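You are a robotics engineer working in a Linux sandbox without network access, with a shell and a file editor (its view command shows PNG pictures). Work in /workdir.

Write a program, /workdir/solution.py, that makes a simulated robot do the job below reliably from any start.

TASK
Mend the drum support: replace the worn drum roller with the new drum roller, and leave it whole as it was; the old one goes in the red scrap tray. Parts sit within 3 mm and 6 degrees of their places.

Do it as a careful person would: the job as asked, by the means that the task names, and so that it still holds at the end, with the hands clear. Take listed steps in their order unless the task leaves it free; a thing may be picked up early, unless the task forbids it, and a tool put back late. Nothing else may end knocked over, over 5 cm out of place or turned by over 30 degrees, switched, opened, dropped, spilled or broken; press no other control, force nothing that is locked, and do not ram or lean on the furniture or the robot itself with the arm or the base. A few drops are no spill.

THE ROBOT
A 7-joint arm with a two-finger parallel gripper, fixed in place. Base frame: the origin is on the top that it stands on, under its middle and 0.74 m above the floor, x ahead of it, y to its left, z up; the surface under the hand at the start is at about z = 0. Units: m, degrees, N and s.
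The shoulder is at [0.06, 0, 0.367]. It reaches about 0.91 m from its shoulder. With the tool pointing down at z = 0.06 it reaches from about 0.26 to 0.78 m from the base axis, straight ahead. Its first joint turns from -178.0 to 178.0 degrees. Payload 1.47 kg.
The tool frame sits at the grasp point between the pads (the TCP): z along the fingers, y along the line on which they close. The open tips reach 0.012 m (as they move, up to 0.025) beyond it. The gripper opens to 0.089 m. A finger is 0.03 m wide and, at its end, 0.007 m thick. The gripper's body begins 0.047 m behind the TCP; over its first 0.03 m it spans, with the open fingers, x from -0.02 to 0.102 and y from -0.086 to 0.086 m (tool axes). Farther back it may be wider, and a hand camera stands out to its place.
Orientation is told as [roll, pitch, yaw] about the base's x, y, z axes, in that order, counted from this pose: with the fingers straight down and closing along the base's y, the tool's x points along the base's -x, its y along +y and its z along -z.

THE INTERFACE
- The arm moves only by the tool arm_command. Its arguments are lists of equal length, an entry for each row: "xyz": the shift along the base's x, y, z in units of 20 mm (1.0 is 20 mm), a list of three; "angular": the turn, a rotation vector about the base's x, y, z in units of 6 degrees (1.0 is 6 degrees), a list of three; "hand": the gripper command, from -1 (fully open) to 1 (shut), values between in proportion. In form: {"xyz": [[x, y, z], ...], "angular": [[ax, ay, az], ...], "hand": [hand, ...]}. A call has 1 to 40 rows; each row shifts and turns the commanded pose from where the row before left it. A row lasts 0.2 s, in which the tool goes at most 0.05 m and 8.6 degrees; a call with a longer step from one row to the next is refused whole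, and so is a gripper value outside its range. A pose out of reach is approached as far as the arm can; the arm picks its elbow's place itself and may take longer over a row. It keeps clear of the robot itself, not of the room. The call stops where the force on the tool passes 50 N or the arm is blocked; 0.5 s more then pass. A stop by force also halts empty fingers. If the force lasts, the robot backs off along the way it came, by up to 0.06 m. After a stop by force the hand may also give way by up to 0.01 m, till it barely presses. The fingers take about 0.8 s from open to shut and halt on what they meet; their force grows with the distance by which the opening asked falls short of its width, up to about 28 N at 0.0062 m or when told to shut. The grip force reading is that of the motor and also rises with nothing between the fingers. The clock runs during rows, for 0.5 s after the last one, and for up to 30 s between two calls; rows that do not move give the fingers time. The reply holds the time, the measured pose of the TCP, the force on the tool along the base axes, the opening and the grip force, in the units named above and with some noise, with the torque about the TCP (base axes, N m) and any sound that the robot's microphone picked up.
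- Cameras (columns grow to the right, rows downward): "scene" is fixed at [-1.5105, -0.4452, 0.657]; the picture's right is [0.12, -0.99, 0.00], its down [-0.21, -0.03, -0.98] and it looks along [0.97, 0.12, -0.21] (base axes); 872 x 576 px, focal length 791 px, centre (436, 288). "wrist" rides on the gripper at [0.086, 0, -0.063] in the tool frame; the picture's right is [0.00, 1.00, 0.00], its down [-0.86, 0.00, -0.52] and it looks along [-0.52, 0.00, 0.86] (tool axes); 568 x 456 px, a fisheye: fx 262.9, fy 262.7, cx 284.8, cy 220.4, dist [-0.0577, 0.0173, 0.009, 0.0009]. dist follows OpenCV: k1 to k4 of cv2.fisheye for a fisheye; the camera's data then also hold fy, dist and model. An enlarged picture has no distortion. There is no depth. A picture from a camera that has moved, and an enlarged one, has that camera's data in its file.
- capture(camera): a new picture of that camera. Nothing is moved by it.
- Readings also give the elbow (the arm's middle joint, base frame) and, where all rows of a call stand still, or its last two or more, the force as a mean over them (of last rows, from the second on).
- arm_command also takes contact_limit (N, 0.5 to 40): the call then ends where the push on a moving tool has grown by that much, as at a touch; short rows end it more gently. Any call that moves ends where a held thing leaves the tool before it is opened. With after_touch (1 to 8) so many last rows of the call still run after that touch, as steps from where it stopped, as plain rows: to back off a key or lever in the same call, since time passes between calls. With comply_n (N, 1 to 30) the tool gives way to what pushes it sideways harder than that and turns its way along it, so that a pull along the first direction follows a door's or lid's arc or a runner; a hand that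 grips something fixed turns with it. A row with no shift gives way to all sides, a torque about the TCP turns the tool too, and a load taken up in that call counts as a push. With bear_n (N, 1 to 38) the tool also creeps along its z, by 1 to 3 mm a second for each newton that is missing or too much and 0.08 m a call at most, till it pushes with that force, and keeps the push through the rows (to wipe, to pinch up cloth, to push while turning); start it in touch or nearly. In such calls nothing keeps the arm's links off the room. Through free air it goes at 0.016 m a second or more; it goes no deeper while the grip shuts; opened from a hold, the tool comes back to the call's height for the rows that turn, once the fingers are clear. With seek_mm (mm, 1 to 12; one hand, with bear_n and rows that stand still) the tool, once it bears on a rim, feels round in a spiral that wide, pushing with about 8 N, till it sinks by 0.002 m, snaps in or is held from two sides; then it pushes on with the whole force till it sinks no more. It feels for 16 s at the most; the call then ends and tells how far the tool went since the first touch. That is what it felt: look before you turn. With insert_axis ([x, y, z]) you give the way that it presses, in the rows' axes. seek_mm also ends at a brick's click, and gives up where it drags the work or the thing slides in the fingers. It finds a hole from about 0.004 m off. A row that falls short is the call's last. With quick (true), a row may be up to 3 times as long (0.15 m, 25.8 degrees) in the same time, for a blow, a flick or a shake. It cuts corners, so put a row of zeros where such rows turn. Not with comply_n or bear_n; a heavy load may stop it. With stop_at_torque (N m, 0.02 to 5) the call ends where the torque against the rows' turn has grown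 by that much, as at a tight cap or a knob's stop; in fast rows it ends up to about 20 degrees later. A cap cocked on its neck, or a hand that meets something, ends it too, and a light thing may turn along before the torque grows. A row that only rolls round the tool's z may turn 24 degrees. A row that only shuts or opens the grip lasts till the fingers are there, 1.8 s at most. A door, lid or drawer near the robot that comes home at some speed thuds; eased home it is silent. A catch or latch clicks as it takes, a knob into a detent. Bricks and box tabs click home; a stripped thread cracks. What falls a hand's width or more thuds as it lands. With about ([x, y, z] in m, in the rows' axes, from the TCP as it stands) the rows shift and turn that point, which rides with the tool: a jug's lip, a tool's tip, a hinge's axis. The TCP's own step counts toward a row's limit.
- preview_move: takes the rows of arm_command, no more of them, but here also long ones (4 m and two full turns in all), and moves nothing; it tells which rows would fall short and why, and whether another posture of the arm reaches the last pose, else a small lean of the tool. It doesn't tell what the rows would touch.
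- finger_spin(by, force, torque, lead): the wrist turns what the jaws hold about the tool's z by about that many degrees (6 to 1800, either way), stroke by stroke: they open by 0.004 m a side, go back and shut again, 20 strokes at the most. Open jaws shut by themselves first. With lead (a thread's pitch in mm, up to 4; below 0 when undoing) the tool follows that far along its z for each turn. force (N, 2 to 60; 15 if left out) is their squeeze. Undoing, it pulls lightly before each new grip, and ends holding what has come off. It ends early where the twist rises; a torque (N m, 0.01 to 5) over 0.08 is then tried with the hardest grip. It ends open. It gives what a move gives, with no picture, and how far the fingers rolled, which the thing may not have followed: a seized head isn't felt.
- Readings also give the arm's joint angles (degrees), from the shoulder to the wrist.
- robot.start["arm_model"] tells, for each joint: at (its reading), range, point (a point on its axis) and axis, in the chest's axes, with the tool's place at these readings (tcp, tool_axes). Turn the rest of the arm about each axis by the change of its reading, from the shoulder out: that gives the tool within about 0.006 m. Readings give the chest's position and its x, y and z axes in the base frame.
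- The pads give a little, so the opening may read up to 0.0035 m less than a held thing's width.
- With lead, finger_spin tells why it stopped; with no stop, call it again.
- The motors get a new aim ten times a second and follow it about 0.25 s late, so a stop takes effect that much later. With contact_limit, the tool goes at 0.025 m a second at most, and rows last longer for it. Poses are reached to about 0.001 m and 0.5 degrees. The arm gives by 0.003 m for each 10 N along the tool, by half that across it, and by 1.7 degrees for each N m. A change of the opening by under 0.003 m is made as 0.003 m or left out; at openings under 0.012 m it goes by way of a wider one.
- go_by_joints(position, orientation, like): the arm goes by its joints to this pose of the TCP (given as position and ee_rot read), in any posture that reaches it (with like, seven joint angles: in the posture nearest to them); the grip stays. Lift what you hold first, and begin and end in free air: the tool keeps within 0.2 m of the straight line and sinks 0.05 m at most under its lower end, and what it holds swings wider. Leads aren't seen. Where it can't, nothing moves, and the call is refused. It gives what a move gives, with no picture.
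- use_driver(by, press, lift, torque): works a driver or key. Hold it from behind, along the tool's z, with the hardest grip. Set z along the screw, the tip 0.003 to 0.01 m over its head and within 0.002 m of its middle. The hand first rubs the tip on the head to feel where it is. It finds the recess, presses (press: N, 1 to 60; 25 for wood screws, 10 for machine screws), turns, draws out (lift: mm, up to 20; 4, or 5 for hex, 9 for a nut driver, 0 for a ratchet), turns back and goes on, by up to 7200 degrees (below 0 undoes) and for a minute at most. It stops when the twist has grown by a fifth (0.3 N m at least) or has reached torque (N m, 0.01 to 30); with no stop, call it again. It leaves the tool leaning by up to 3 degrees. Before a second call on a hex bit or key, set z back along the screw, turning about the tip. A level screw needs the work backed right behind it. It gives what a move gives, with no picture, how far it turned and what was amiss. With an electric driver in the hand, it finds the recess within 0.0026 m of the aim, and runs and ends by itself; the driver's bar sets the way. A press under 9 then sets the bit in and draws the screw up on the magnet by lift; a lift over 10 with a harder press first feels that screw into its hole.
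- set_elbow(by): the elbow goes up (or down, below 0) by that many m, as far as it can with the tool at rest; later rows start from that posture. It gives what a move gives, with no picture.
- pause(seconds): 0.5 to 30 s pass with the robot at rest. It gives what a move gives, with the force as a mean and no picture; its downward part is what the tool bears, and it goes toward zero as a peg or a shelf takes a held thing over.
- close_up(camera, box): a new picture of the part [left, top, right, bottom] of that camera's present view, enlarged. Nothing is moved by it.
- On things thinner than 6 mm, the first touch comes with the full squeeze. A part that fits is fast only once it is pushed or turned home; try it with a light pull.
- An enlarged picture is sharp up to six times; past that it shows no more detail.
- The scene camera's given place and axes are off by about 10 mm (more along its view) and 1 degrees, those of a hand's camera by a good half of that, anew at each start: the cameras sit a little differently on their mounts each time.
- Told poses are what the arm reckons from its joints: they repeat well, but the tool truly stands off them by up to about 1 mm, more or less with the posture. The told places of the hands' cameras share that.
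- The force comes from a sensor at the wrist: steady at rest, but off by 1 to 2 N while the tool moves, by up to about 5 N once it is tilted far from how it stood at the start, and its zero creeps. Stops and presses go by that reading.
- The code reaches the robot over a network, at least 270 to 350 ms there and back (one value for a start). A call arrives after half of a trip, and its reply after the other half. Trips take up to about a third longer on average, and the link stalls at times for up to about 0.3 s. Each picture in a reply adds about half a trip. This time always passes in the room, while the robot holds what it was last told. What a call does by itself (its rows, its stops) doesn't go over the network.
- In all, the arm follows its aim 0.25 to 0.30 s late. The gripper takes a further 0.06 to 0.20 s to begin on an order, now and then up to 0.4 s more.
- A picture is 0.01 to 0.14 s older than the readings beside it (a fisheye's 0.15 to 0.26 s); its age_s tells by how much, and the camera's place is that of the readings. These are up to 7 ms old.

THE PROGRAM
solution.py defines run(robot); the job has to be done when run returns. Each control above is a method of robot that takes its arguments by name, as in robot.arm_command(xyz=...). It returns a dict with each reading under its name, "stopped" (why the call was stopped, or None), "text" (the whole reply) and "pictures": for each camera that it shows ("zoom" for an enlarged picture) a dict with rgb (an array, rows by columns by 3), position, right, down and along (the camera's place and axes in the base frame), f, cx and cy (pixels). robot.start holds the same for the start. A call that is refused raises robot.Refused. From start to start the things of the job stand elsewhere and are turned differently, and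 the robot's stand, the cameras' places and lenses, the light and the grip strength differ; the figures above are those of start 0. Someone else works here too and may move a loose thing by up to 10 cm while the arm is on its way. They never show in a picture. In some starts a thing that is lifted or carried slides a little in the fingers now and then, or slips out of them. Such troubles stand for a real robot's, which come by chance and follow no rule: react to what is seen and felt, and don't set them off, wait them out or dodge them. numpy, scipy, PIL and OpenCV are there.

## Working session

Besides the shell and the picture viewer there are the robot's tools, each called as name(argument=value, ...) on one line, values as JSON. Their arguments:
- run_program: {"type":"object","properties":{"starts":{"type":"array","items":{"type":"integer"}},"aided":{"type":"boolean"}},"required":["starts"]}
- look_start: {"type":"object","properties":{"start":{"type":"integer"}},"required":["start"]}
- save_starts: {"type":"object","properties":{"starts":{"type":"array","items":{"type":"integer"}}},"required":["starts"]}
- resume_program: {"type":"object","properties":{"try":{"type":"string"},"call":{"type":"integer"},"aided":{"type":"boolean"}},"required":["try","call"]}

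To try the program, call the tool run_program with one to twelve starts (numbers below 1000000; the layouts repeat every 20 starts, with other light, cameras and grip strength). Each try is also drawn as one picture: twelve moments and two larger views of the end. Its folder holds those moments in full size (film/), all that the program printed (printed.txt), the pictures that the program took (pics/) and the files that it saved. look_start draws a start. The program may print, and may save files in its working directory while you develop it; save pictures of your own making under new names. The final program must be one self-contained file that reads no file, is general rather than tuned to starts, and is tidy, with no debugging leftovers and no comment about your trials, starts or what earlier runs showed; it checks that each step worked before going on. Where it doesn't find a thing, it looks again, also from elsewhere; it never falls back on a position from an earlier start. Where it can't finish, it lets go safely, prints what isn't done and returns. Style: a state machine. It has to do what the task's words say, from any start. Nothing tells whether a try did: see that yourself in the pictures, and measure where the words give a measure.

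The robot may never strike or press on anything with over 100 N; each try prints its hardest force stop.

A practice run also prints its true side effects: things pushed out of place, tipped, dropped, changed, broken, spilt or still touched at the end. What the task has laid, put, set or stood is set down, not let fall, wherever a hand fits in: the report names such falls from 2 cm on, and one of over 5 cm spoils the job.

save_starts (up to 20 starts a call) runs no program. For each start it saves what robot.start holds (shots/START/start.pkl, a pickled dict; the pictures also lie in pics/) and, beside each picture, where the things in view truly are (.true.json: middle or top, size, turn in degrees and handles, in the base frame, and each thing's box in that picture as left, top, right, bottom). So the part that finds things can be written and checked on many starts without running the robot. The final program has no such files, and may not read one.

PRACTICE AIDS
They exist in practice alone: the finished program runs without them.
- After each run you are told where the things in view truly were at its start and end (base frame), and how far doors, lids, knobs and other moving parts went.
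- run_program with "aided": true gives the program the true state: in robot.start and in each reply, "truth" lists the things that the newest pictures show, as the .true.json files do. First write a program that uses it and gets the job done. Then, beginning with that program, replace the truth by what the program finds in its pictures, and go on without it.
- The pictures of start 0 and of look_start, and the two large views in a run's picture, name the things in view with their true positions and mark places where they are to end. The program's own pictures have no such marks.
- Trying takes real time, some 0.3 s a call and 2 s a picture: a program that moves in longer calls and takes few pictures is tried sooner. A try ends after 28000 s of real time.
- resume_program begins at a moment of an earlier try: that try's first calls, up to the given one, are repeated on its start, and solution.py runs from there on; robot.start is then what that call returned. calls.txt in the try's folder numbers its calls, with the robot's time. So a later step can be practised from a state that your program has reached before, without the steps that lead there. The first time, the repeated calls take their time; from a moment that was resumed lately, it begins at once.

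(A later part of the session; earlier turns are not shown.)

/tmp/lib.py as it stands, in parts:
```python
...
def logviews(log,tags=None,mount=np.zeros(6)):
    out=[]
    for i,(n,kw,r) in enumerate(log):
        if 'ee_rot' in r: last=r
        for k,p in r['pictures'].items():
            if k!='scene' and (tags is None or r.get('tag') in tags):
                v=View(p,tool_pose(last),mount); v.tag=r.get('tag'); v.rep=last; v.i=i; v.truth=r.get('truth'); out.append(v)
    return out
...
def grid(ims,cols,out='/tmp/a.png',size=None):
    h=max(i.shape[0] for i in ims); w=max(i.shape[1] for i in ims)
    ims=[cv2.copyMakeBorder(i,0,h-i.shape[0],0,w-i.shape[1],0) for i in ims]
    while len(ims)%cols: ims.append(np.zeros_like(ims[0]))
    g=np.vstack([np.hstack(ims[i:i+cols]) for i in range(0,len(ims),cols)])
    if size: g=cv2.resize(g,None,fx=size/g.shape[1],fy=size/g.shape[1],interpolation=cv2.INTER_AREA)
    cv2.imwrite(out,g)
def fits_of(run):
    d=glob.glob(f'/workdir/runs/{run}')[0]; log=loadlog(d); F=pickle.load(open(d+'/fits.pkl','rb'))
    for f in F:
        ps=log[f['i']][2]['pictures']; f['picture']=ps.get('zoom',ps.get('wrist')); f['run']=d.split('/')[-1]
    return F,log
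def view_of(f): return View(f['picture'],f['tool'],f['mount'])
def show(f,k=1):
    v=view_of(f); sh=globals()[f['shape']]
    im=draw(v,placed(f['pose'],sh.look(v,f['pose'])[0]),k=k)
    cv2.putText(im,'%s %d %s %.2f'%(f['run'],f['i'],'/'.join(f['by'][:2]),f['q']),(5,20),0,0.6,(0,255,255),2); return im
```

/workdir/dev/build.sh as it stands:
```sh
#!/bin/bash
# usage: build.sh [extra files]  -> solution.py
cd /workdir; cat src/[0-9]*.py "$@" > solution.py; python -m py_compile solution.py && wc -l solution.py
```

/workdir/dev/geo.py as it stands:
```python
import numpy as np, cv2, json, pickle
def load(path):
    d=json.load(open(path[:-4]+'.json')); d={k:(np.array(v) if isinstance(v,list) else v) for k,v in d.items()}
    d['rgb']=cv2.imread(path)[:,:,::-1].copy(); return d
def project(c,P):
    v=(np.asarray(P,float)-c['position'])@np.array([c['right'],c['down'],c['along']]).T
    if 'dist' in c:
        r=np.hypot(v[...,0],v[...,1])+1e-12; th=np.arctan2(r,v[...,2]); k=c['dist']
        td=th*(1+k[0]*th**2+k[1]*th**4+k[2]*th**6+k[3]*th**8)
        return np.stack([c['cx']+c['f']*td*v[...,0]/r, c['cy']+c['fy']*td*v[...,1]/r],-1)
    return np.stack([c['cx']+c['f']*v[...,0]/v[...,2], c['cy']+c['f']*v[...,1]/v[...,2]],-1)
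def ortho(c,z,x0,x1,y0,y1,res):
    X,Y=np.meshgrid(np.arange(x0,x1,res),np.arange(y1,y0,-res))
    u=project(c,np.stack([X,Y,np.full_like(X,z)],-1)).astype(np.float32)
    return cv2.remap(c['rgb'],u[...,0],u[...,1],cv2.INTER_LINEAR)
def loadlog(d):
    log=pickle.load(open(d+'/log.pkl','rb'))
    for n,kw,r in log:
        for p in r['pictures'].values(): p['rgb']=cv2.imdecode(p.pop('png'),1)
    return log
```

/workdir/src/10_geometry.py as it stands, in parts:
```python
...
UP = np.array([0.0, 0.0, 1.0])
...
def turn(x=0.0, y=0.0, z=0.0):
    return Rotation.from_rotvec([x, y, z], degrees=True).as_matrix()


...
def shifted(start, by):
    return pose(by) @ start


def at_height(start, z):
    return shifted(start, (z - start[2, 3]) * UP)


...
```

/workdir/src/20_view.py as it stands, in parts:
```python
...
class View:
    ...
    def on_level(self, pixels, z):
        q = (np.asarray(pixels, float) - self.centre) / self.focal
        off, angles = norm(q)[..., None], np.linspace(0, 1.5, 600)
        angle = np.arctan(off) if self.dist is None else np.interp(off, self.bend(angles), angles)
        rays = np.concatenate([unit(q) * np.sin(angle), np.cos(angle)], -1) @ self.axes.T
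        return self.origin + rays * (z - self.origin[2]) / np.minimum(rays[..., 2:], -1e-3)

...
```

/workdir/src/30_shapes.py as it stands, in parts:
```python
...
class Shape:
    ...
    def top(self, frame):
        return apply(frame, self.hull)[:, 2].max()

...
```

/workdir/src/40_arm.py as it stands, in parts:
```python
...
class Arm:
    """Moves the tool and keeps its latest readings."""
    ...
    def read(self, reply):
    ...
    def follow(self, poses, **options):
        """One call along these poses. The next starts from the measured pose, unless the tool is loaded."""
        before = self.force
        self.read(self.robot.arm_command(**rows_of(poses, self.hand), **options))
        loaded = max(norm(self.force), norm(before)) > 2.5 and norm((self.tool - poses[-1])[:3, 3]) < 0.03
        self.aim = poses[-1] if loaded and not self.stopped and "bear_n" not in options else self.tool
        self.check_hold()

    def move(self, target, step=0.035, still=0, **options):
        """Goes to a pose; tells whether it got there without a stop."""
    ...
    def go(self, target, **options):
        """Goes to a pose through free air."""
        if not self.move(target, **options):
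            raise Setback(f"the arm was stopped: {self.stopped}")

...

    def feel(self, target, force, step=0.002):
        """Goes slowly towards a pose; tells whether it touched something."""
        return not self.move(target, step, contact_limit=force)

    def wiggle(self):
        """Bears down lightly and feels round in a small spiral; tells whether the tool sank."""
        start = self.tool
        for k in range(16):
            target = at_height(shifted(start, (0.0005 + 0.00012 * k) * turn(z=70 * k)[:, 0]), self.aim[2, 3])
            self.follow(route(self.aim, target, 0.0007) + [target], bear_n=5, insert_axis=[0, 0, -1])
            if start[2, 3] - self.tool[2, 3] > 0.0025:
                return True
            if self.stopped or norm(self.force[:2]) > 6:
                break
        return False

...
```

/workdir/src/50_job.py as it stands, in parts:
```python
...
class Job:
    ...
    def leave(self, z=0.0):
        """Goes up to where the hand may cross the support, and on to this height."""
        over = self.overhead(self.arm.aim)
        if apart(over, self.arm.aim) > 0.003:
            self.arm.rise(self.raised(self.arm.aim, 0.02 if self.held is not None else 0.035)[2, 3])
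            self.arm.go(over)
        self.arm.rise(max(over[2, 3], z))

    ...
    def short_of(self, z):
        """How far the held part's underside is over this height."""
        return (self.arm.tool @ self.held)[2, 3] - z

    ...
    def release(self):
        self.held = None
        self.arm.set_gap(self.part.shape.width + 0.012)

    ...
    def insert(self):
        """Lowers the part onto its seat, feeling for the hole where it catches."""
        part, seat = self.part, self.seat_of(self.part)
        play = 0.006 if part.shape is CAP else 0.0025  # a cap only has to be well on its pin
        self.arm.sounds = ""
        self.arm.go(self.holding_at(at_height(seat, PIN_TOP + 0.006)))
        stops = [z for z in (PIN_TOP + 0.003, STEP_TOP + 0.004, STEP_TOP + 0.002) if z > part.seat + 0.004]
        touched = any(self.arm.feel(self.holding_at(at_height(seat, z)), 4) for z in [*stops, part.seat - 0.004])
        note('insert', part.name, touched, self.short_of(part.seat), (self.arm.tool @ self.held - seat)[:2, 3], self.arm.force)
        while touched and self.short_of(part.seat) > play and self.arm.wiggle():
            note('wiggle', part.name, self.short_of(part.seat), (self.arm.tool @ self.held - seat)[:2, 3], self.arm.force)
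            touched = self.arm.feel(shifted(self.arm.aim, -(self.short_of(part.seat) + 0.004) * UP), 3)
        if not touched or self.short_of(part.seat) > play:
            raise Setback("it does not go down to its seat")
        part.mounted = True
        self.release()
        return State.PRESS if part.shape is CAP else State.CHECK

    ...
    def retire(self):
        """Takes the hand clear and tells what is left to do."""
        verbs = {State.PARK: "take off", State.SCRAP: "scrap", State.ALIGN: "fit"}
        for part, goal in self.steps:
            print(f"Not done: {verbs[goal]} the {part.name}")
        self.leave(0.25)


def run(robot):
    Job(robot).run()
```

View /tmp/a.png

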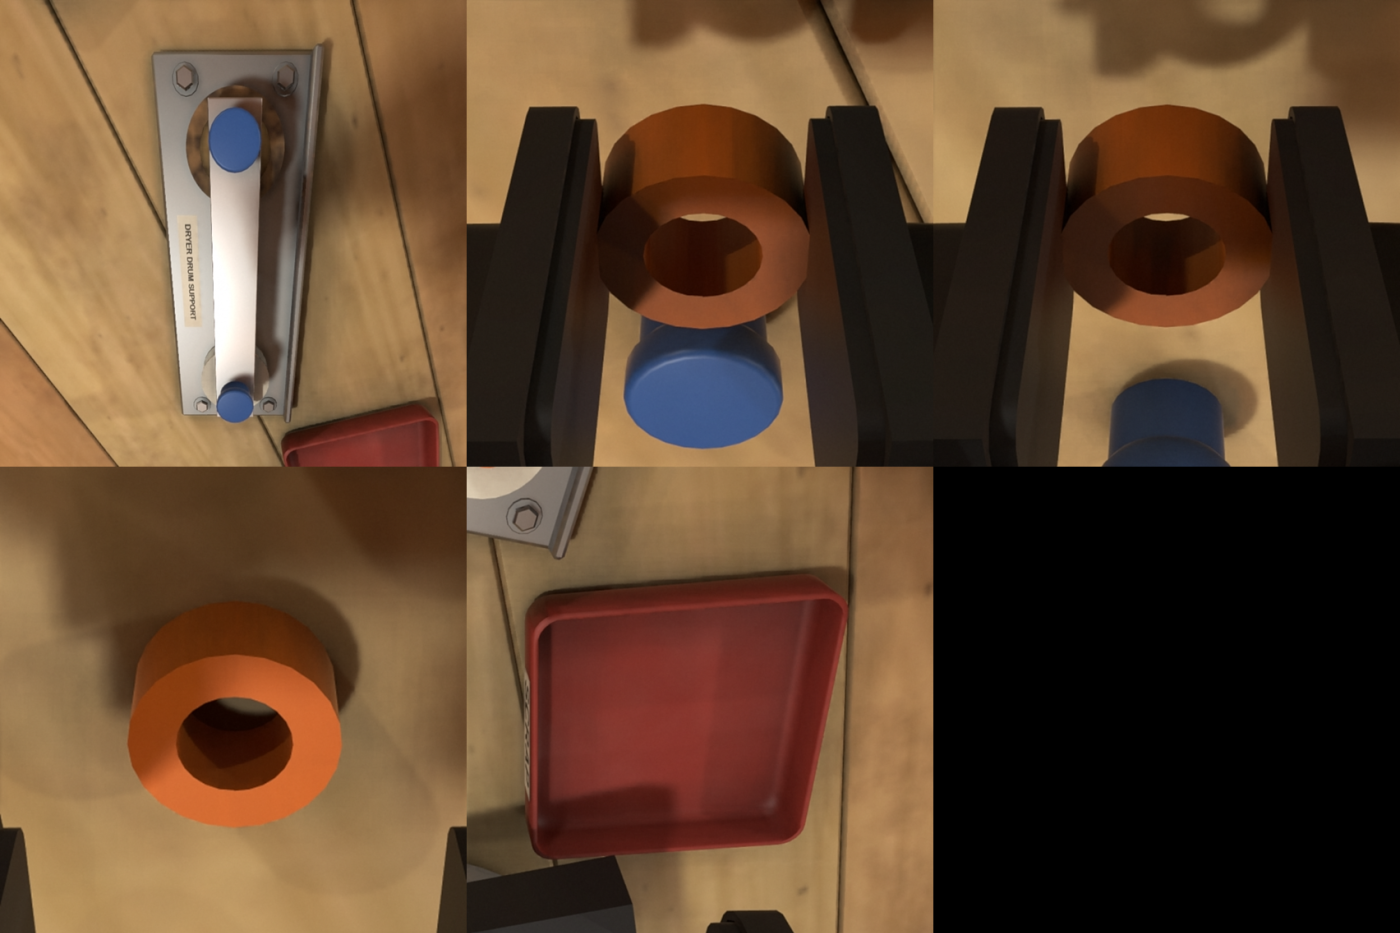

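```bash
cd /workdir && grep -E 'cap' runs/021_start52/notes.txt | cut -c1-170; cat > /tmp/v.py <<'E'
exec(open('/tmp/lib.py').read())
F,log=fits_of('021_start52')
for f in F:
    if f['shape']=='CAP' and f['i']>13 and f['q']>0.6: print(f['i'],f['by'],np.round(f['pose'][:3,3]*1000,1),round(f['q'],2))
f=[f for f in F if f['i']==78][0]; v=view_of(f)
for z in (0,):
    print(v.on_level(np.array([[0.505,0.84]])*v.rgb.shape[0],0.02))
E
python /tmp/v.py
```

```text
15 grip cap of the roller's axle (np.float64(-0.008200207288616923), np.float64(0.0), np.float64(0.0)) 0
17 locate cap of the roller's axle [-0.1, -0.2, -0.0] [0.0, 0.0, 0.0] 0.8019
20 grasp cap of the roller's axle 0.0257 [0.1, 1.7, 0.6]
21 tug cap of the roller's axle [-0.2, 0.3, 0.1] 1
25 gauge cap of the roller's axle [1.4, -0.2, -0.1] [-0.2, -5.8, 0.0] 0.8228 0.8228 0.8137
27 down cap of the roller's axle -0.0001777 True
30 check cap of the roller's axle [0.1, -0.1, 0.2] [0.0, -0.0, -0.0] 0.9356
32 grip cap of the pulley's axle (np.float64(-0.008200207288616923), np.float64(0.0), np.float64(0.0)) 0
35 locate cap of the pulley's axle [0.2, 0.3, 0.1] [0.0, 0.0, 0.0] 0.8258
38 grasp cap of the pulley's axle 0.0257 [-0.1, 0.4, 0.5]
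39 tug cap of the pulley's axle [-0.2, 0.1, -0.1] 2
43 gauge cap of the pulley's axle [-0.2, -0.1, -0.0] [-0.1, 0.0, -0.0] 0.8634 0.8634 0.8637
45 down cap of the pulley's axle 6.927e-07 True
48 check cap of the pulley's axle [0.2, -0.3, 0.5] [-0.0, 0.0, -0.0] 0.973
207 grip cap of the pulley's axle (np.float64(-0.1801209196822846), np.float64(0.0), np.float64(0.0)) 0
210 locate cap of the pulley's axle [-0.3, 0.0, -0.2] [-0.0, -0.0, -0.0] 0.9648
213 grasp cap of the pulley's axle 0.0257 [0.4, -0.1, 0.7]
214 tug cap of the pulley's axle [0.4, -0.2, 0.1] 0
217 pin cap of the pulley's axle [0.1, 0.1, 0.3] [0.0, 0.0, 0.0] 0.9503
219 gauge cap of the pulley's axle [-0.4, -0.1, -0.5] [-0.1, -0.2, 0.0] 0.8564 0.8564 0.8571
222 insert cap of the pulley's axle True 0.009878 [0.0003, -0.0001] [0.4, 0.1, 0.3]
223 wiggle cap of the pulley's axle 0.006481 [-0.0, -0.0003] [0.0, 0.5, 0.4]
229 press cap of the pulley's axle 27 snap [0.0, 0.1, 0.9]
232 grip cap of the roller's axle (np.float64(-0.06510624924395714), np.float64(0.0), np.float64(0.0)) 0
235 locate cap of the roller's axle [0.2, -0.1, 0.3] [0.0, -0.0, -0.0] 0.9531
238 grasp cap of the roller's axle 0.0257 [0.1, -0.1, 0.5]
239 tug cap of the roller's axle [0.2, -0.1, 0.2] 0
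242 pin cap of the roller's axle [-0.1, 0.0, 0.3] [0.0, 0.0, 0.0] 0.8267
244 gauge cap of the roller's axle [-0.2, -0.2, -0.5] [-0.2, 0.1, 0.0] 0.8605 0.8605 0.8464
247 insert cap of the roller's axle True 0.001225 [0.0002, -0.0003] [0.3, -0.1, 0.5]
252 press cap of the roller's axle 27 snap [0.2, 0.0, 0.3]
16 ['<genexpr>', 'find', 'sight'] [ 470.9 -172.1   62.5] 0.8
24 ['gauge', 'set_down', 'park'] [522.5 -63.1  29.9] 0.82
24 ['gauge', 'set_down', 'park'] [522.5 -63.1  29.9] 0.81
29 ['<genexpr>', 'find', 'sight'] [522.3 -63.9   0.2] 0.94
34 ['<genexpr>', 'find', 'sight'] [ 335.3 -108.4   62.6] 0.83
42 ['gauge', 'set_down', 'park'] [385.1  -0.6  29.7] 0.86
42 ['gauge', 'set_down', 'park'] [385.1  -0.6  29.7] 0.86
47 ['<genexpr>', 'find', 'sight'] [386.3   0.1   0.5] 0.97
209 ['<genexpr>', 'find', 'sight'] [386.    0.2   0.4] 0.96
218 ['gauge', 'align', 'run'] [ 335.6 -108.2   89.9] 0.86
218 ['gauge', 'align', 'run'] [ 335.6 -108.2   89.9] 0.86
234 ['<genexpr>', 'find', 'sight'] [522.4 -64.1   0.5] 0.95
243 ['gauge', 'align', 'run'] [ 470.9 -172.8   89.4] 0.86
243 ['gauge', 'align', 'run'] [ 470.9 -172.8   89.4] 0.85
[[ 0.5248733  -0.06514047  0.02      ]]
```

```bash
cd /workdir && cat dev/exp_insert.py; grep -n -E '^ *(13[5-7]|17[89]|180)\b' runs/021_start50/calls.txt | cut -c1-150
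```

```text
def run(robot):
    arm=Arm(robot); arm.hand=1.0; top=arm.tool; z0=top[2,3]-0.0151
    top=shifted(top,(-0.0002,-0.0004,0))
    def rep(tag): print('  ',tag,'short %.1f'%((arm.tool[2,3]-z0)*1000),'xy',np.round((arm.tool-top)[:2,3]*1000,1),'F',arm.force,'gap',arm.gap,(arm.stopped or '')[:60].replace('the force on the tool changed by as much','touch'),arm.sounds)
    f=arm.follow
    def follow(p,**o):
        f(p,**o)
        if 'bear_n' in o: rep('w')
    arm.follow=follow
    for d,a in ((0.0008,0),(0.0013,120),(0.0018,240),(0.0024,60),(0.0012,300)):
            off=d*turn(z=a)[:,0]; print(d,a)
            arm.go(shifted(top,off),still=1)
            for _ in range(3):
                arm.feel(at_height(arm.aim,z0-0.004),4); rep('touch')
                if arm.tool[2,3]-z0<0.004: break
                arm.wiggle()
            arm.go(at_height(arm.tool,top[2,3]))
135:135 239.7 s arm_command
136:136 241.4 s arm_command
137:137 242.9 s arm_command
178:178 306.1 s arm_command
179:179 307.7 s arm_command
180:180 309.1 s arm_command
```

```bash
cd /workdir && cat > dev/exp_sink.py <<'E'

def run(robot):
    arm=Arm(robot); arm.hand=1.0; top=shifted(arm.tool,0.005*UP); z0=arm.tool[2,3]-0.0349
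    def rep(tag): print('  ',tag,'short %.1f'%((arm.tool[2,3]-z0)*1000),'xy',np.round((arm.tool-top)[:2,3]*1000,1),'rot',np.round(Rotation.from_matrix(arm.tool[:3,:3]@top[:3,:3].T).as_rotvec(degrees=True),1),'F',arm.force,(arm.stopped or '')[:70].replace('the force on the tool changed by as much','touch'))
    def A(): arm.follow([arm.aim]*13,bear_n=5,comply_n=1.5,insert_axis=[0,0,-1])
    def B(): arm.follow([arm.aim]*13,bear_n=6,insert_axis=[0,0,-1])
    def C(): arm.move(at_height(arm.aim,z0-0.004),0.002,contact_limit=6,comply_n=1.5)
    def D(): arm.move(at_height(arm.aim,z0-0.004),0.002,contact_limit=8)
    for name,f in zip('ABCD',(A,B,C,D)):
        for d,a in ((0,0),(0.0008,30),(0.0008,210)):
            print(name,d,a)
            try:
                arm.go(shifted(top,d*turn(z=a)[:,0]),still=1)
                arm.feel(at_height(arm.aim,z0-0.004),4); rep('touch')
                if arm.tool[2,3]-z0>0.003: arm.wiggle(); rep('wiggle')
                for _ in range(2):
                    if arm.tool[2,3]-z0>0.002: f(); rep(name)
            except robot.Refused as e: print('refused',e)
            arm.go(at_height(arm.tool,top[2,3]))
E
dev/build.sh dev/exp_sink.py
```

```text
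1331 solution.py
```

resume_program(try="021_start50", call=136)

```text
start 50: the program ran to its end; ended at 444 s after 105 calls; force stops 0; side effects: ds roller is still touched; picture: runs/022_start50/film.png
truly, at the start (base frame, m): support bracket middle [0.38, 0.278, 0.037], turned -142.0 degrees; new drum roller middle [0.655, 0.534, 0.016], turned -128.0 degrees; idler pulley middle [0.321, 0.232, 0.028], turned -142.0 degrees; keeper bar middle [0.38, 0.278, 0.057], turned -142.0 degrees; axle spacer middle [0.44, 0.324, 0.046], turned -142.0 degrees; axle cap middle [0.44, 0.324, 0.073], turned -142.0 degrees; axle cap middle [0.321, 0.232, 0.073], turned -142.0 degrees; worn drum roller middle [0.44, 0.324, 0.028], turned -142.0 degrees; red scrap tray top [0.225, 0.081, 0.004], turned -105.0 degrees; scrap tray middle [0.225, 0.081, 0.015], turned -105.0 degrees; drum support leaflet middle [0.681, 0.102, 0.133], turned -136.0 degrees
truly, at the end (base frame, m): support bracket middle [0.381, 0.277, 0.037], turned -143.0 degrees; new drum roller middle [0.441, 0.322, 0.068], turned -133.0 degrees; idler pulley middle [0.321, 0.232, 0.028], turned -143.0 degrees; keeper bar middle [0.262, 0.434, 0.005], turned -142.0 degrees; axle spacer middle [0.414, 0.456, 0.006], turned -142.0 degrees; axle spacer middle [0.322, 0.232, 0.046], turned -143.0 degrees; axle cap middle [0.367, 0.42, 0.01], turned -142.0 degrees; axle cap middle [0.248, 0.327, 0.01], turned -143.0 degrees; worn drum roller middle [0.24, 0.092, 0.016], turned -153.0 degrees; spares tray middle [0.672, 0.458, 0.007], turned -128.0 degrees; drum support leaflet middle [0.681, 0.102, 0.133], turned -136.0 degrees; scrap tray middle [0.225, 0.081, 0.015],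 turned -105.0 degrees
w 21: touch as was ask
A 0.0008 210
   touch short -0.3 xy [-0.5  0.7] rot [ 0.1 -0.   0.1] F [ 0.6 -0.2  0.5] stopped in row 23: touch as was ask
B 0 0
   touch short 35.3 xy [0.6 0.8] rot [ 0.  -0.   0.1] F [ 0.4 -0.1  0.2] stopped in row 5: touch as was aske
   wiggle short 29.0 xy [0.5 0.4] rot [-0.1 -0.2  0.2] F [-2.4 -1.3  1.2] 
   B short 17.2 xy [0.5 0.1] rot [-0.  -0.3  0.2] F [-3.  -0.9  1.4] 
   B short 6.6 xy [ 0.6 -0.1] rot [-0.  -0.3  0.2] F [-3.2 -1.4  1.5] 
B 0.0008 30
   touch short 35.7 xy [2.4 0.8] rot [ 0.4 -0.1 -0.3] F [0.1 0.  0.2] stopped in row 4: touch as was aske
   wiggle short 35.6 xy [2.4 0.1] rot [ 0.6  0.1 -0.2] F [-0.6  2.5  3.4] 
   B short 35.6 xy [ 2.4 -0.2] rot [ 0.6 -0.  -0.4] F [-0.2  1.4  5.1] 
   B short 35.6 xy [ 2.5 -0.3] rot [ 0.6 -0.  -0.4] F [-0.2  1.2  5.2] 
B 0.0008 210
   touch short 35.9 xy [-0.2 -1.9] rot [-0.5  0.2 -0.4] F [0.3 0.  0.2] stopped in row 3: touch as was aske
   wiggle short 35.7 xy [ 0.4 -2. ] rot [-0.4  0.8 -0.1] F [-0.2  4.7  5.6] 
   B short 35.7 xy [ 0.5 -2.1] rot [-0.4  0.8 -0.2] F [-0.2  4.8  5.7] 
   B short 35.7 xy [ 0.6 -2.1] rot [-0.4  0.8 -0.2] F [-0.2  4.8  5.6] 
C 0 0
   touch short 35.6 xy [ 0.  -2.3] rot [-0.1 -0.1 -0.1] F [1.9 2.6 0.6] stopped in row 3: touch as was aske
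   wiggle short 35.7 xy [-0.2 -2.6] rot [0.3 0.1 0.3] F [0.4 2.5 5.5] 
   C short 35.7 xy [-0.2 -2.7] rot [0.4 0.  0.2] F [1.3 1.2 1.3] stopped in row 3: touch as was aske
   C short 35.7 xy [-0.2 -2.7] rot [ 0.3 -0.   0.2] F [1.  0.5 0.8] stopped in row 3: touch as was aske
C 0.0008 30
   touch short 34.7 xy [0.7 0.7] rot [0.3 0.1 0.3] F [ 0.8  0.  -0.7] stopped in row 6: touch as was aske
   wiggle short 30.8 xy [0.9 0.7] rot [0.3 0.1 0.3] F [ 0.2  0.2 -0.5] 
   C short -0.1 xy [0.6 0.4] rot [0.3 0.1 0.3] F [ 0.2 -0.7  0.8] stopped in row 18: touch as was ask
C 0.0008 210
   touch short -0.1 xy [-0.3 -0.4] rot [0.3 0.1 0.3] F [ 0.5 -0.1  0.5] stopped in row 23: touch as was ask
D 0 0
   touch short -0.4 xy [0.2 0.3] rot [ 0.  -0.3 -0.2] F [ 0.8 -0.4  0.3] stopped in row 23: touch as was ask
D 0.0008 30
   touch short 35.3 xy [1.7 1.2] rot [-0.1  0.2 -0.2] F [ 0.7 -0.1 -0.5] stopped in row 5: touch as was aske
   wiggle short 30.9 xy [0.9 0.8] rot [ 0.3  0.1 -0.2] F [ 0.6 -0.3 -0.1] 
   D short -0.2 xy [0.6 0.2] rot [ 0.3 -0.  -0.2] F [-0.4 -0.6  0.3] stopped in row 18: touch as was ask
D 0.0008 210
   touch short -0.2 xy [-0.2  0.2] rot [-0.1 -0.1  0. ] F [ 0.8 -0.3  0.7] stopped in row 23: touch as was ask
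```

```bash
cd /workdir && head -22 runs/022_start50/printed.txt | cut -c1-170; sed -n 1,3p runs/022_start50/calls.txt
```

```text
A 0 0
   touch short 34.6 xy [0.3 0.4] rot [0. 0. 0.] F [-0.1  0.1 -1.2] stopped in row 5: touch as was aske
   wiggle short 31.0 xy [0.3 0.1] rot [0.1 0.2 0.1] F [-2.3  0.8  0.5] 
   A short 11.6 xy [ 0.3 -0.2] rot [0. 0. 0.] F [ 0.1  0.  -0.5] 
   A short -0.4 xy [-0.2 -0.3] rot [ 0.2 -0.1  0.1] F [-0.1 -0.3  3.8] 
A 0.0008 30
   touch short -0.3 xy [0.3 0. ] rot [ 0.1 -0.1 -0. ] F [ 0.4 -0.3  0.3] stopped in row 21: touch as was ask
A 0.0008 210
   touch short -0.3 xy [-0.5  0.7] rot [ 0.1 -0.   0.1] F [ 0.6 -0.2  0.5] stopped in row 23: touch as was ask
B 0 0
   touch short 35.3 xy [0.6 0.8] rot [ 0.  -0.   0.1] F [ 0.4 -0.1  0.2] stopped in row 5: touch as was aske
   wiggle short 29.0 xy [0.5 0.4] rot [-0.1 -0.2  0.2] F [-2.4 -1.3  1.2] 
   B short 17.2 xy [0.5 0.1] rot [-0.  -0.3  0.2] F [-3.  -0.9  1.4] 
   B short 6.6 xy [ 0.6 -0.1] rot [-0.  -0.3  0.2] F [-3.2 -1.4  1.5] 
B 0.0008 30
   touch short 35.7 xy [2.4 0.8] rot [ 0.4 -0.1 -0.3] F [0.1 0.  0.2] stopped in row 4: touch as was aske
   wiggle short 35.6 xy [2.4 0.1] rot [ 0.6  0.1 -0.2] F [-0.6  2.5  3.4] 
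   B short 35.6 xy [ 2.4 -0.2] rot [ 0.6 -0.  -0.4] F [-0.2  1.4  5.1] 
   B short 35.6 xy [ 2.5 -0.3] rot [ 0.6 -0.  -0.4] F [-0.2  1.2  5.2] 
B 0.0008 210
   touch short 35.9 xy [-0.2 -1.9] rot [-0.5  0.2 -0.4] F [0.3 0.  0.2] stopped in row 3: touch as was aske
   wiggle short 35.7 xy [ 0.4 -2. ] rot [-0.4  0.8 -0.1] F [-0.2  4.7  5.6] 
1 1.3 s arm_command
2 5.3 s go_by_joints
3 6.8 s arm_command
```

```bash
cd /workdir && python - <<'E'
import re
def sub(f,a,b):
    s=open(f).read(); assert s.count(a)==1,(f,a,s.count(a)); open(f,'w').write(s.replace(a,b))
sub('src/40_arm.py','''    def feel(self, target, force, step=0.002):
        """Goes slowly towards a pose; tells whether it touched something."""
        return not self.move(target, step, contact_limit=force)
''','''    def feel(self, target, force, step=0.002, **options):
        """Goes slowly towards a pose; tells whether it touched something."""
        return not self.move(target, step, contact_limit=force, **options)
''')
sub('src/40_arm.py','''        for k in range(16):
            target = at_height(shifted(start, (0.0005 + 0.00012 * k) * turn(z=70 * k)[:, 0]), self.aim[2, 3])
''','''        for k, radius in enumerate([0, *np.linspace(0.0005, 0.0023, 16)]):
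            target = at_height(shifted(start, radius * turn(z=70 * k)[:, 0]), self.aim[2, 3])
''')
sub('src/50_job.py','''            touched = self.arm.feel(shifted(self.arm.aim, -(self.short_of(part.seat) + 0.004) * UP), 3)
''','''            below = shifted(self.arm.aim, -(self.short_of(part.seat) + 0.004) * UP)
            touched = self.arm.feel(below, 5, comply_n=1.5)  # yielding sideways keeps it from binding
''')
sub('src/50_job.py','''            print(f"Not done: {verbs[goal]} the {part.name}")
        self.leave(0.25)
''','''            print(f"Not done: {verbs[goal]} the {part.name}")
        if self.held is not None:
            self.arm.feel(at_height(self.arm.aim, 0), 3, 0.005)
            self.release()
        self.leave(0.25)
''')
E
cat dev/fake_slip.py; dev/build.sh dev/hook.py dev/fake_slip.py
```

```text
# ---- development: let parts go at random moments
class Arm(Arm):
    fuse=None; rng=None; count=0
    def follow(s,poses,**options):
        if s.rng is None: s.rng=np.random.default_rng(int(abs(s.tool[0,3]*1e7+s.tool[1,3]*1e8+s.force[0]*1e3))%2**31+SALT)
        if not s.held_width: s.fuse=None
        elif s.fuse is None:
            p=CHANCE.get(round(s.held_width*1000) if s.held_width<0.04 else 57,0.1)*(0.4 if s.count>=2 else 1)*(s.count<4)
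            s.fuse=int(s.rng.integers(4,16)) if s.rng.random()<p else 10**6
        n=len(poses)-1
        if s.fuse is not None and not options and s.fuse<n and poses[s.fuse+1][2,3]>0.045:
            k=max(s.fuse,0); rows=rows_of(poses[:k+3],s.hand); h=float(1-2*(s.held_width+0.005)/FULL_GAP)
            rows['hand']=[s.hand]*k+[h]*(len(rows['hand'])-k)
            s.read(s.robot.arm_command(**rows)); s.aim=s.tool; s.hand=h; s.held_width=None; s.fuse=None; s.count+=1
            raise Slipped('let go on purpose')
        if s.fuse is not None: s.fuse=max(s.fuse-n,0)
        super().follow(poses,**options)
SALT=0
CHANCE={25:0.45,26:0.45,23:0.4,24:0.4,28:0.25,57:0.3}
1376 solution.py
```

run_program(starts=[6,7,8,9,10,11,13,14], aided=true)

```text
start 6: the program ran to its end; ended at 1143 s after 773 calls; force stops 0; side effects: ds clip1 on the floor; picture: runs/023_start6/film.png
truly, at the start (base frame, m): support bracket middle [0.468, -0.239, 0.037], turned 156.0 degrees; new drum roller middle [0.794, -0.243, 0.016], turned 180.0 degrees; idler pulley middle [0.399, -0.208, 0.028], turned 156.0 degrees; keeper bar middle [0.468, -0.239, 0.057], turned 156.0 degrees; axle cap middle [0.536, -0.269, 0.073], turned 156.0 degrees; axle cap middle [0.399, -0.208, 0.073], turned 156.0 degrees; worn drum roller middle [0.536, -0.269, 0.028], turned 156.0 degrees; red scrap tray top [0.178, -0.272, 0.004], turned 176.0 degrees; scrap tray middle [0.178, -0.272, 0.015], turned 176.0 degrees; drum support leaflet middle [0.495, -0.545, 0.133], turned 179.0 degrees
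truly, at the end (base frame, m): 
cap of the roller's axle, park: let go on purpose
cap of the pulley's axle, park: let go on purpose
cap of the pulley's axle, locate: it was not found
cap of the pulley's axle, locate: it was not found
cap of the pulley's axle, locate: it was not found
cap of the pulley's axle, locate: it was not found
cap of the pulley's axle, locate: it was not found
cap of the pulley's axle, locate: it was not found
cap of the pulley's axle, locate: it was not found
cap of the pulley's axle, locate: it was not found
cap of the pulley's axle, locate: it was not found
spacer, park: let go on purpose
cap of the pulley's axle, locate: it is not where it was expected
cap of the pulley's axle, locate: it was not found
cap of the pulley's axle, locate: it was not found
cap of the pulley's axle, locate: it was not found
cap of the pulley's axle, locate: it was not found
cap of the pulley's axle, locate: it was not found
cap of the pulley's axle, locate: the arm was stopped: stopped in row 1: the arm was blocked (arm near the robot's body); the commanded pose is now the measured one
cap of the pulley's axle, locate: the arm was stopped: stopped in row 1: the arm was blocked (arm near the robot's body); the commanded pose is now the measured one
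cap of the pulley's axle, locate: the arm was stopped: stopped in row 2: the arm was blocked (arm near the robot's body); the commanded pose is now the measured one
cap of the pulley's axle, locate: it was not found
Not done: take off the cap of the pulley's axle
Not done: fit the new roller
Not done: fit the spacer
Not done: fit the keeper bar
Not done: fit the cap of the pulley's axle
Not done: fit the cap of the roller's axle

start 7: the program ran to its end; ended at 606 s after 345 calls; force stops 0; side effects: none; picture: runs/023_start7/film.png
truly, at the start (base frame, m): support bracket middle [0.4, 0.145, 0.037], turned -121.0 degrees; new drum roller middle [0.65, 0.395, 0.016], turned -134.0 degrees; idler pulley middle [0.361, 0.081, 0.028], turned -121.0 degrees; keeper bar middle [0.4, 0.145, 0.057], turned -121.0 degrees; axle spacer middle [0.438, 0.21, 0.046], turned -121.0 degrees; axle cap middle [0.438, 0.21, 0.073], turned -121.0 degrees; axle cap middle [0.361, 0.081, 0.073], turned -121.0 degrees; worn drum roller middle [0.438, 0.21, 0.028], turned -121.0 degrees; red scrap tray top [0.243, -0.043, 0.004], turned -121.0 degrees; drum support leaflet middle [0.671, -0.019, 0.133], turned -135.0 degrees; scrap tray middle [0.243, -0.043, 0.015], turned -121.0 degrees
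truly, at the end (base frame, m): support bracket middle [0.399, 0.146, 0.037], turned -121.0 degrees; new drum roller middle [0.438, 0.21, 0.028], turned 4.0 degrees; idler pulley middle [0.361, 0.081, 0.028], turned -121.0 degrees; keeper bar middle [0.399, 0.146, 0.057], turned -121.0 degrees; axle spacer middle [0.438, 0.21, 0.046], turned -120.0 degrees; axle cap middle [0.438, 0.21, 0.073], turned -98.0 degrees; axle cap middle [0.36, 0.081, 0.073], turned -120.0 degrees; worn drum roller middle [0.264, -0.052, 0.016], turned 166.0 degrees; red scrap tray top [0.243, -0.043, 0.004], turned -121.0 degrees; spares tray middle [0.658, 0.317, 0.007], turned -135.0 degrees; drum support leaflet middle [0.671, -0.019, 0.133], turned -135.0 degrees; scrap tray middle [0.243, -0.043, 0.015], turned -121.0 degrees
truly, parts that move: brown mailing carton back wall turns from 90 (shut) to 0 (open) degrees: 178 at the start, 178 to 178 on the way, 178 at the end
cap of the roller's axle, park: let go on purpose
cap of the roller's axle, park: let go on purpose
new roller, align: let go on purpose
The roller is replaced.

start 8: the program ran to its end; ended at 521 s after 314 calls; force stops 0; side effects: none; picture: runs/023_start8/film.png
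truly, at the start (base frame, m): support bracket middle [0.481, 0.221, 0.037], turned -3.0 degrees; idler pulley middle [0.556, 0.218, 0.028], turned -3.0 degrees; keeper bar middle [0.481, 0.221, 0.057], turned -3.0 degrees; axle cap middle [0.406, 0.225, 0.073], turned -3.0 degrees; axle cap middle [0.556, 0.218, 0.073], turned -3.0 degrees; worn drum roller middle [0.406, 0.225, 0.028], turned -3.0 degrees; red scrap tray top [0.703, 0.266, 0.004], turned -4.0 degrees; scrap tray middle [0.703, 0.266, 0.015], turned -4.0 degrees
truly, at the end (base frame, m): support bracket middle [0.48, 0.22, 0.037], turned -3.0 degrees; new drum roller middle [0.405, 0.224, 0.028], turned -77.0 degrees; idler pulley middle [0.555, 0.216, 0.028], turned -3.0 degrees; keeper bar middle [0.48, 0.22, 0.057], turned -3.0 degrees; axle cap middle [0.405, 0.224, 0.073], turned -3.0 degrees; axle cap middle [0.555, 0.216, 0.073], turned 155.0 degrees; worn drum roller middle [0.689, 0.264, 0.016], turned 33.0 degrees; red scrap tray top [0.703, 0.266, 0.004], turned -4.0 degrees; spares tray middle [0.144, 0.306, 0.007], turned 6.0 degrees; drum support leaflet middle [0.421, 0.571, 0.133], turned -4.0 degrees; scrap tray middle [0.703, 0.266, 0.015], turned -4.0 degrees
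cap of the pulley's axle, park: let go on purpose
worn roller, scrap: let go on purpose
cap of the pulley's axle, lift: it slipped out of the fingers
The roller is replaced.

start 9: the program ran to its end; ended at 1325 s after 787 calls; force stops 0; side effects: none; picture: runs/023_start9/film.png
truly, at the start (base frame, m): support bracket middle [0.354, 0.224, 0.037], turned -3.0 degrees; new drum roller middle [0.014, 0.243, 0.016], turned 6.0 degrees; idler pulley middle [0.429, 0.221, 0.028], turned -3.0 degrees; keeper bar middle [0.354, 0.224, 0.057], turned -3.0 degrees; axle cap middle [0.279, 0.227, 0.073], turned -3.0 degrees; axle cap middle [0.429, 0.221, 0.073], turned -3.0 degrees; worn drum roller middle [0.279, 0.227, 0.028], turned -3.0 degrees; red scrap tray top [0.634, 0.251, 0.004], turned -7.0 degrees; scrap tray middle [0.634, 0.251, 0.015], turned -7.0 degrees
truly, at the end (base frame, m): support bracket middle [0.353, 0.222, 0.037], turned -3.0 degrees; new drum roller middle [0.278, 0.227, 0.028], turned -97.0 degrees; idler pulley middle [0.428, 0.218, 0.028], turned -3.0 degrees; keeper bar middle [0.399, 0.008, 0.014], turned -1.0 degrees; axle spacer middle [0.279, 0.226, 0.046], turned -2.0 degrees; axle spacer middle [0.427, 0.218, 0.046], turned -3.0 degrees; axle cap middle [0.333, 0.105, 0.01], turned -3.0 degrees; axle cap middle [0.424, 0.101, 0.01], turned -3.0 degrees; worn drum roller middle [0.635, 0.249, 0.016], turned 23.0 degrees; red scrap tray top [0.634, 0.251, 0.004], turned -7.0 degrees; scrap tray middle [0.634, 0.251, 0.015], turned -7.0 degrees
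keeper bar, park: let go on purpose
keeper bar, grasp: the fingers did not close on it
keeper bar, grasp: the fingers did not close on it
keeper bar, grasp: the fingers did not close on it
keeper bar, locate: it is not where it was expected
keeper bar, locate: it is not where it was expected
keeper bar, locate: it is not where it was expected
keeper bar, locate: it was not found
keeper bar, locate: it is not where it was expected
keeper bar, locate: it is not where it was expected
keeper bar, locate: it is not where it was expected
Not done: fit the keeper bar
Not done: fit the cap of the pulley's axle
Not done: fit the cap of the roller's axle

start 10: the program ran to its end; ended at 592 s after 349 calls; force stops 0; side effects: none; picture: runs/023_start10/film.png
truly, at the start (base frame, m): support bracket middle [0.38, 0.278, 0.037], turned -142.0 degrees; new drum roller middle [0.655, 0.534, 0.016], turned -128.0 degrees; idler pulley middle [0.321, 0.232, 0.028], turned -142.0 degrees; keeper bar middle [0.38, 0.278, 0.057], turned -142.0 degrees; axle cap middle [0.44, 0.324, 0.073], turned -142.0 degrees; axle cap middle [0.321, 0.232, 0.073], turned -142.0 degrees; worn drum roller middle [0.44, 0.324, 0.028], turned -142.0 degrees; red scrap tray top [0.225, 0.081, 0.004], turned -105.0 degrees; drum support leaflet middle [0.681, 0.102, 0.133], turned -136.0 degrees; scrap tray middle [0.225, 0.081, 0.015], turned -105.0 degrees
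truly, at the end (base frame, m): support bracket middle [0.38, 0.278, 0.037], turned -142.0 degrees; new drum roller middle [0.44, 0.323, 0.028], turned -132.0 degrees; idler pulley middle [0.321, 0.232, 0.028], turned -142.0 degrees; keeper bar middle [0.381, 0.278, 0.057], turned -142.0 degrees; axle cap middle [0.44, 0.324, 0.073], turned 174.0 degrees; axle cap middle [0.321, 0.232, 0.073], turned -143.0 degrees; worn drum roller middle [0.242, 0.094, 0.016], turned -153.0 degrees; red scrap tray top [0.225, 0.081, 0.004], turned -105.0 degrees; drum support leaflet middle [0.681, 0.102, 0.133], turned -136.0 degrees; spares tray middle [0.672, 0.458, 0.007], turned -128.0 degrees; scrap tray middle [0.225, 0.081, 0.015], turned -105.0 degrees
cap of the roller's axle, park: let go on purpose
spacer, park: let go on purpose
new roller, align: let go on purpose
The roller is replaced.

start 11: the program ran to its end; ended at 839 s after 451 calls; force stops 0; side effects: none; picture: runs/023_start11/film.png
truly, at the start (base frame, m): support bracket middle [0.508, -0.042, 0.037], turned 151.0 degrees; new drum roller middle [0.841, -0.036, 0.016], turned -178.0 degrees; idler pulley middle [0.443, -0.006, 0.028], turned 151.0 degrees; keeper bar middle [0.508, -0.042, 0.057], turned 151.0 degrees; axle spacer middle [0.443, -0.006, 0.046], turned 151.0 degrees; axle cap middle [0.574, -0.079, 0.073], turned 151.0 degrees; axle cap middle [0.443, -0.006, 0.073], turned 151.0 degrees; worn drum roller middle [0.574, -0.079, 0.028], turned 151.0 degrees; red scrap tray top [0.269, -0.051, 0.004], turned 178.0 degrees; drum support leaflet middle [0.539, -0.367, 0.133], turned -178.0 degrees; scrap tray middle [0.269, -0.051, 0.015], turned 178.0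 degrees
truly, at the end (base frame, m): support bracket middle [0.508, -0.042, 0.037], turned 151.0 degrees; new drum roller middle [0.575, -0.078, 0.028], turned 158.0 degrees; idler pulley middle [0.443, -0.006, 0.028], turned 151.0 degrees; keeper bar middle [0.509, -0.043, 0.057], turned 151.0 degrees; axle cap middle [0.574, -0.079, 0.073], turned 151.0 degrees; axle cap middle [0.443, -0.006, 0.073], turned 90.0 degrees; worn drum roller middle [0.293, -0.056, 0.016], turned 167.0 degrees; red scrap tray top [0.269, -0.051, 0.004], turned 178.0 degrees; drum support leaflet middle [0.539, -0.367, 0.133], turned -178.0 degrees; spares tray middle [0.793, -0.097, 0.007], turned -178.0 degrees; scrap tray middle [0.269, -0.051, 0.015], turned 178.0 degrees
worn roller, scrap: the tray is not where it was seen
spacer, lift: let go on purpose
keeper bar, lift: it slipped out of the fingers
cap of the pulley's axle, align: let go on purpose
cap of the pulley's axle, align: let go on purpose
cap of the pulley's axle, locate: it is not where it was expected
cap of the pulley's axle, align: let go on purpose
The roller is replaced.

start 13: the program ran to its end; ended at 552 s after 727 calls; force stops 0; side effects: none; picture: runs/023_start13/film.png
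truly, at the start (base frame, m): support bracket middle [0.376, 0.233, 0.037], turned 6.0 degrees; new drum roller middle [0.01, 0.235, 0.016], turned 0.0 degrees; idler pulley middle [0.45, 0.241, 0.028], turned 6.0 degrees; keeper bar middle [0.376, 0.233, 0.057], turned 6.0 degrees; axle cap middle [0.301, 0.225, 0.073], turned 6.0 degrees; axle cap middle [0.45, 0.241, 0.073], turned 6.0 degrees; worn drum roller middle [0.301, 0.225, 0.028], turned 6.0 degrees; red scrap tray top [0.651, 0.264, 0.004], turned -5.0 degrees; drum support leaflet middle [0.29, 0.554, 0.133], turned -3.0 degrees
truly, at the end (base frame, m): 
cap of the roller's axle, park: let go on purpose
worn roller, scrap: let go on purpose
new roller, align: let go on purpose
new roller, locate: it is out of reach
new roller, locate: it is out of reach
new roller, locate: it is out of reach
new roller, locate: it is out of reach
new roller, locate: it is out of reach
new roller, locate: it is out of reach
new roller, locate: it is out of reach
new roller, locate: it is out of reach
new roller, locate: it is out of reach
Not done: fit the new roller
Not done: fit the spacer
Not done: fit the keeper bar
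Not done: fit the cap of the pulley's axle
Not done: fit the cap of the roller's axle

start 14: the program ran to its end; ended at 605 s after 336 calls; force stops 0; side effects: none; picture: runs/023_start14/film.png
truly, at the start (base frame, m): support bracket middle [0.45, -0.141, 0.037], turned 155.0 degrees; new drum roller middle [0.785, -0.134, 0.016], turned 178.0 degrees; idler pulley middle [0.382, -0.11, 0.028], turned 155.0 degrees; keeper bar middle [0.45, -0.141, 0.057], turned 155.0 degrees; axle spacer middle [0.382, -0.11, 0.046], turned 155.0 degrees; axle cap middle [0.518, -0.172, 0.073], turned 155.0 degrees; axle cap middle [0.382, -0.11, 0.073], turned 155.0 degrees; worn drum roller middle [0.518, -0.172, 0.028], turned 155.0 degrees; red scrap tray top [0.199, -0.147, 0.004], turned 172.0 degrees
truly, at the end (base frame, m): support bracket middle [0.449, -0.142, 0.037], turned 155.0 degrees; new drum roller middle [0.517, -0.174, 0.028], turned 164.0 degrees; idler pulley middle [0.381, -0.11, 0.028], turned 155.0 degrees; keeper bar middle [0.449, -0.143, 0.057], turned 155.0 degrees; axle cap middle [0.517, -0.174, 0.073], turned 75.0 degrees; axle cap middle [0.381, -0.11, 0.073], turned 155.0 degrees; worn drum roller middle [0.215, -0.165, 0.016], turned 133.0 degrees; red scrap tray top [0.199, -0.147, 0.004], turned 172.0 degrees; drum support leaflet middle [0.495, -0.451, 0.133], turned 176.0 degrees; spares tray middle [0.734, -0.193, 0.007], turned 178.0 degrees; scrap tray middle [0.199, -0.147, 0.015], turned 172.0 degrees
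cap of the roller's axle, park: let go on purpose
cap of the roller's axle, right: let go on purpose
spacer, align: let go on purpose
keeper bar, lift: let go on purpose
cap of the roller's axle, grasp: the fingers met something on their way down
cap of the roller's axle, grasp: the fingers met something on their way down
cap of the roller's axle, grasp: the fingers met something on their way down
cap of the roller's axle, grasp: the fingers met something on their way down
The roller is replaced.
```

```bash
cd /workdir && grep -c 'slipped' runs/*/printed.txt | grep -v ':0'; grep -A8 'new roller, align: let' runs/023_start13/notes.txt | cut -c1-170; grep -A12 'bar, park: let' runs/023_start9/notes.txt | cut -c1-170; cat > /tmp/v.py <<'E'
exec(open('/tmp/lib.py').read())
F,log=fits_of('023_start13')
f=[f for f in F if f['shape']=='NEW_ROLLER' and f['q']>0.45][-1]
vs=[v for v in logviews(log) if v.dist is not None and v.i<f['i']][-1]
ims=[show(f),vs.picture['rgb'][:,:,::-1]]
F,log=fits_of('023_start9')
G=[f for f in F if f['shape']=='BAR' and f['by'][2]=='sight' and f['i']>75]
ims+=[show(G[0])]
grid(ims,3,size=1400)
E
python /tmp/v.py
```

```text
runs/010_start23/printed.txt:1
runs/010_start25/printed.txt:1
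runs/010_start26/printed.txt:1
runs/010_start30/printed.txt:1
runs/010_start31/printed.txt:2
runs/013_start1/printed.txt:1
runs/014_start26/printed.txt:1
runs/014_start30/printed.txt:1
runs/015_start2/printed.txt:1
runs/016_start37/printed.txt:1
runs/023_start11/printed.txt:1
runs/023_start8/printed.txt:1
167 !! new roller, align: let go on purpose
173 first 0.058 [0.2449, 0.2855, 0.0693] 90.59 0.3208
174 first 0.058 [0.1321, 0.1865, 0.0958] 104.7 0.6501
176 second 0.058 [0.1246, 0.1691, 0.0556] 91.08 0.6549 0.02644
178 first 0.058 [0.1276, 0.1305, 0.0797] 104.7 0.6087
180 second 0.058 [0.1242, 0.1133, 0.0518] 90.97 0.4924 0.02257
240 !! new roller, locate: it is out of reach
301 !! new roller, locate: it is out of reach
362 !! new roller, locate: it is out of reach
59 !! keeper bar, park: let go on purpose
64 first 0.028 [0.393, 0.0314, 0.0317] 20.77 0.5361
66 second 0.028 [0.3922, 0.0335, 0.0296] 19.75 0.3899 -0.007557
68 first 0.028 [0.3919, 0.032, 0.0302] 20.98 0.5182
70 second 0.028 [0.3895, 0.0333, 0.0286] 24.27 0.3959 -0.01269
72 first 0.028 [0.3758, 0.0323, 0.0172] 16.54 0.4682
74 second 0.028 [0.3886, 0.028, 0.0646] 3.063 0.3181 0.0573
76 first 0.028 [0.4101, 0.0312, 0.03] 17.09 0.4939
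78 second 0.028 [0.4119, 0.0338, 0.0232] 15.95 0.1678 -0.007332
80 first 0.028 [0.3957, 0.0337, 0.0719] 34.96 0.5681
82 second 0.028 [0.3932, 0.0318, 0.0592] 31.63 0.448 0.01692
84 first 0.028 [0.4177, 0.0318, 0.04] 19.31 0.4693
86 second 0.028 [0.4214, 0.0286, 0.1004] 20.74 0.3227 0.06791
```

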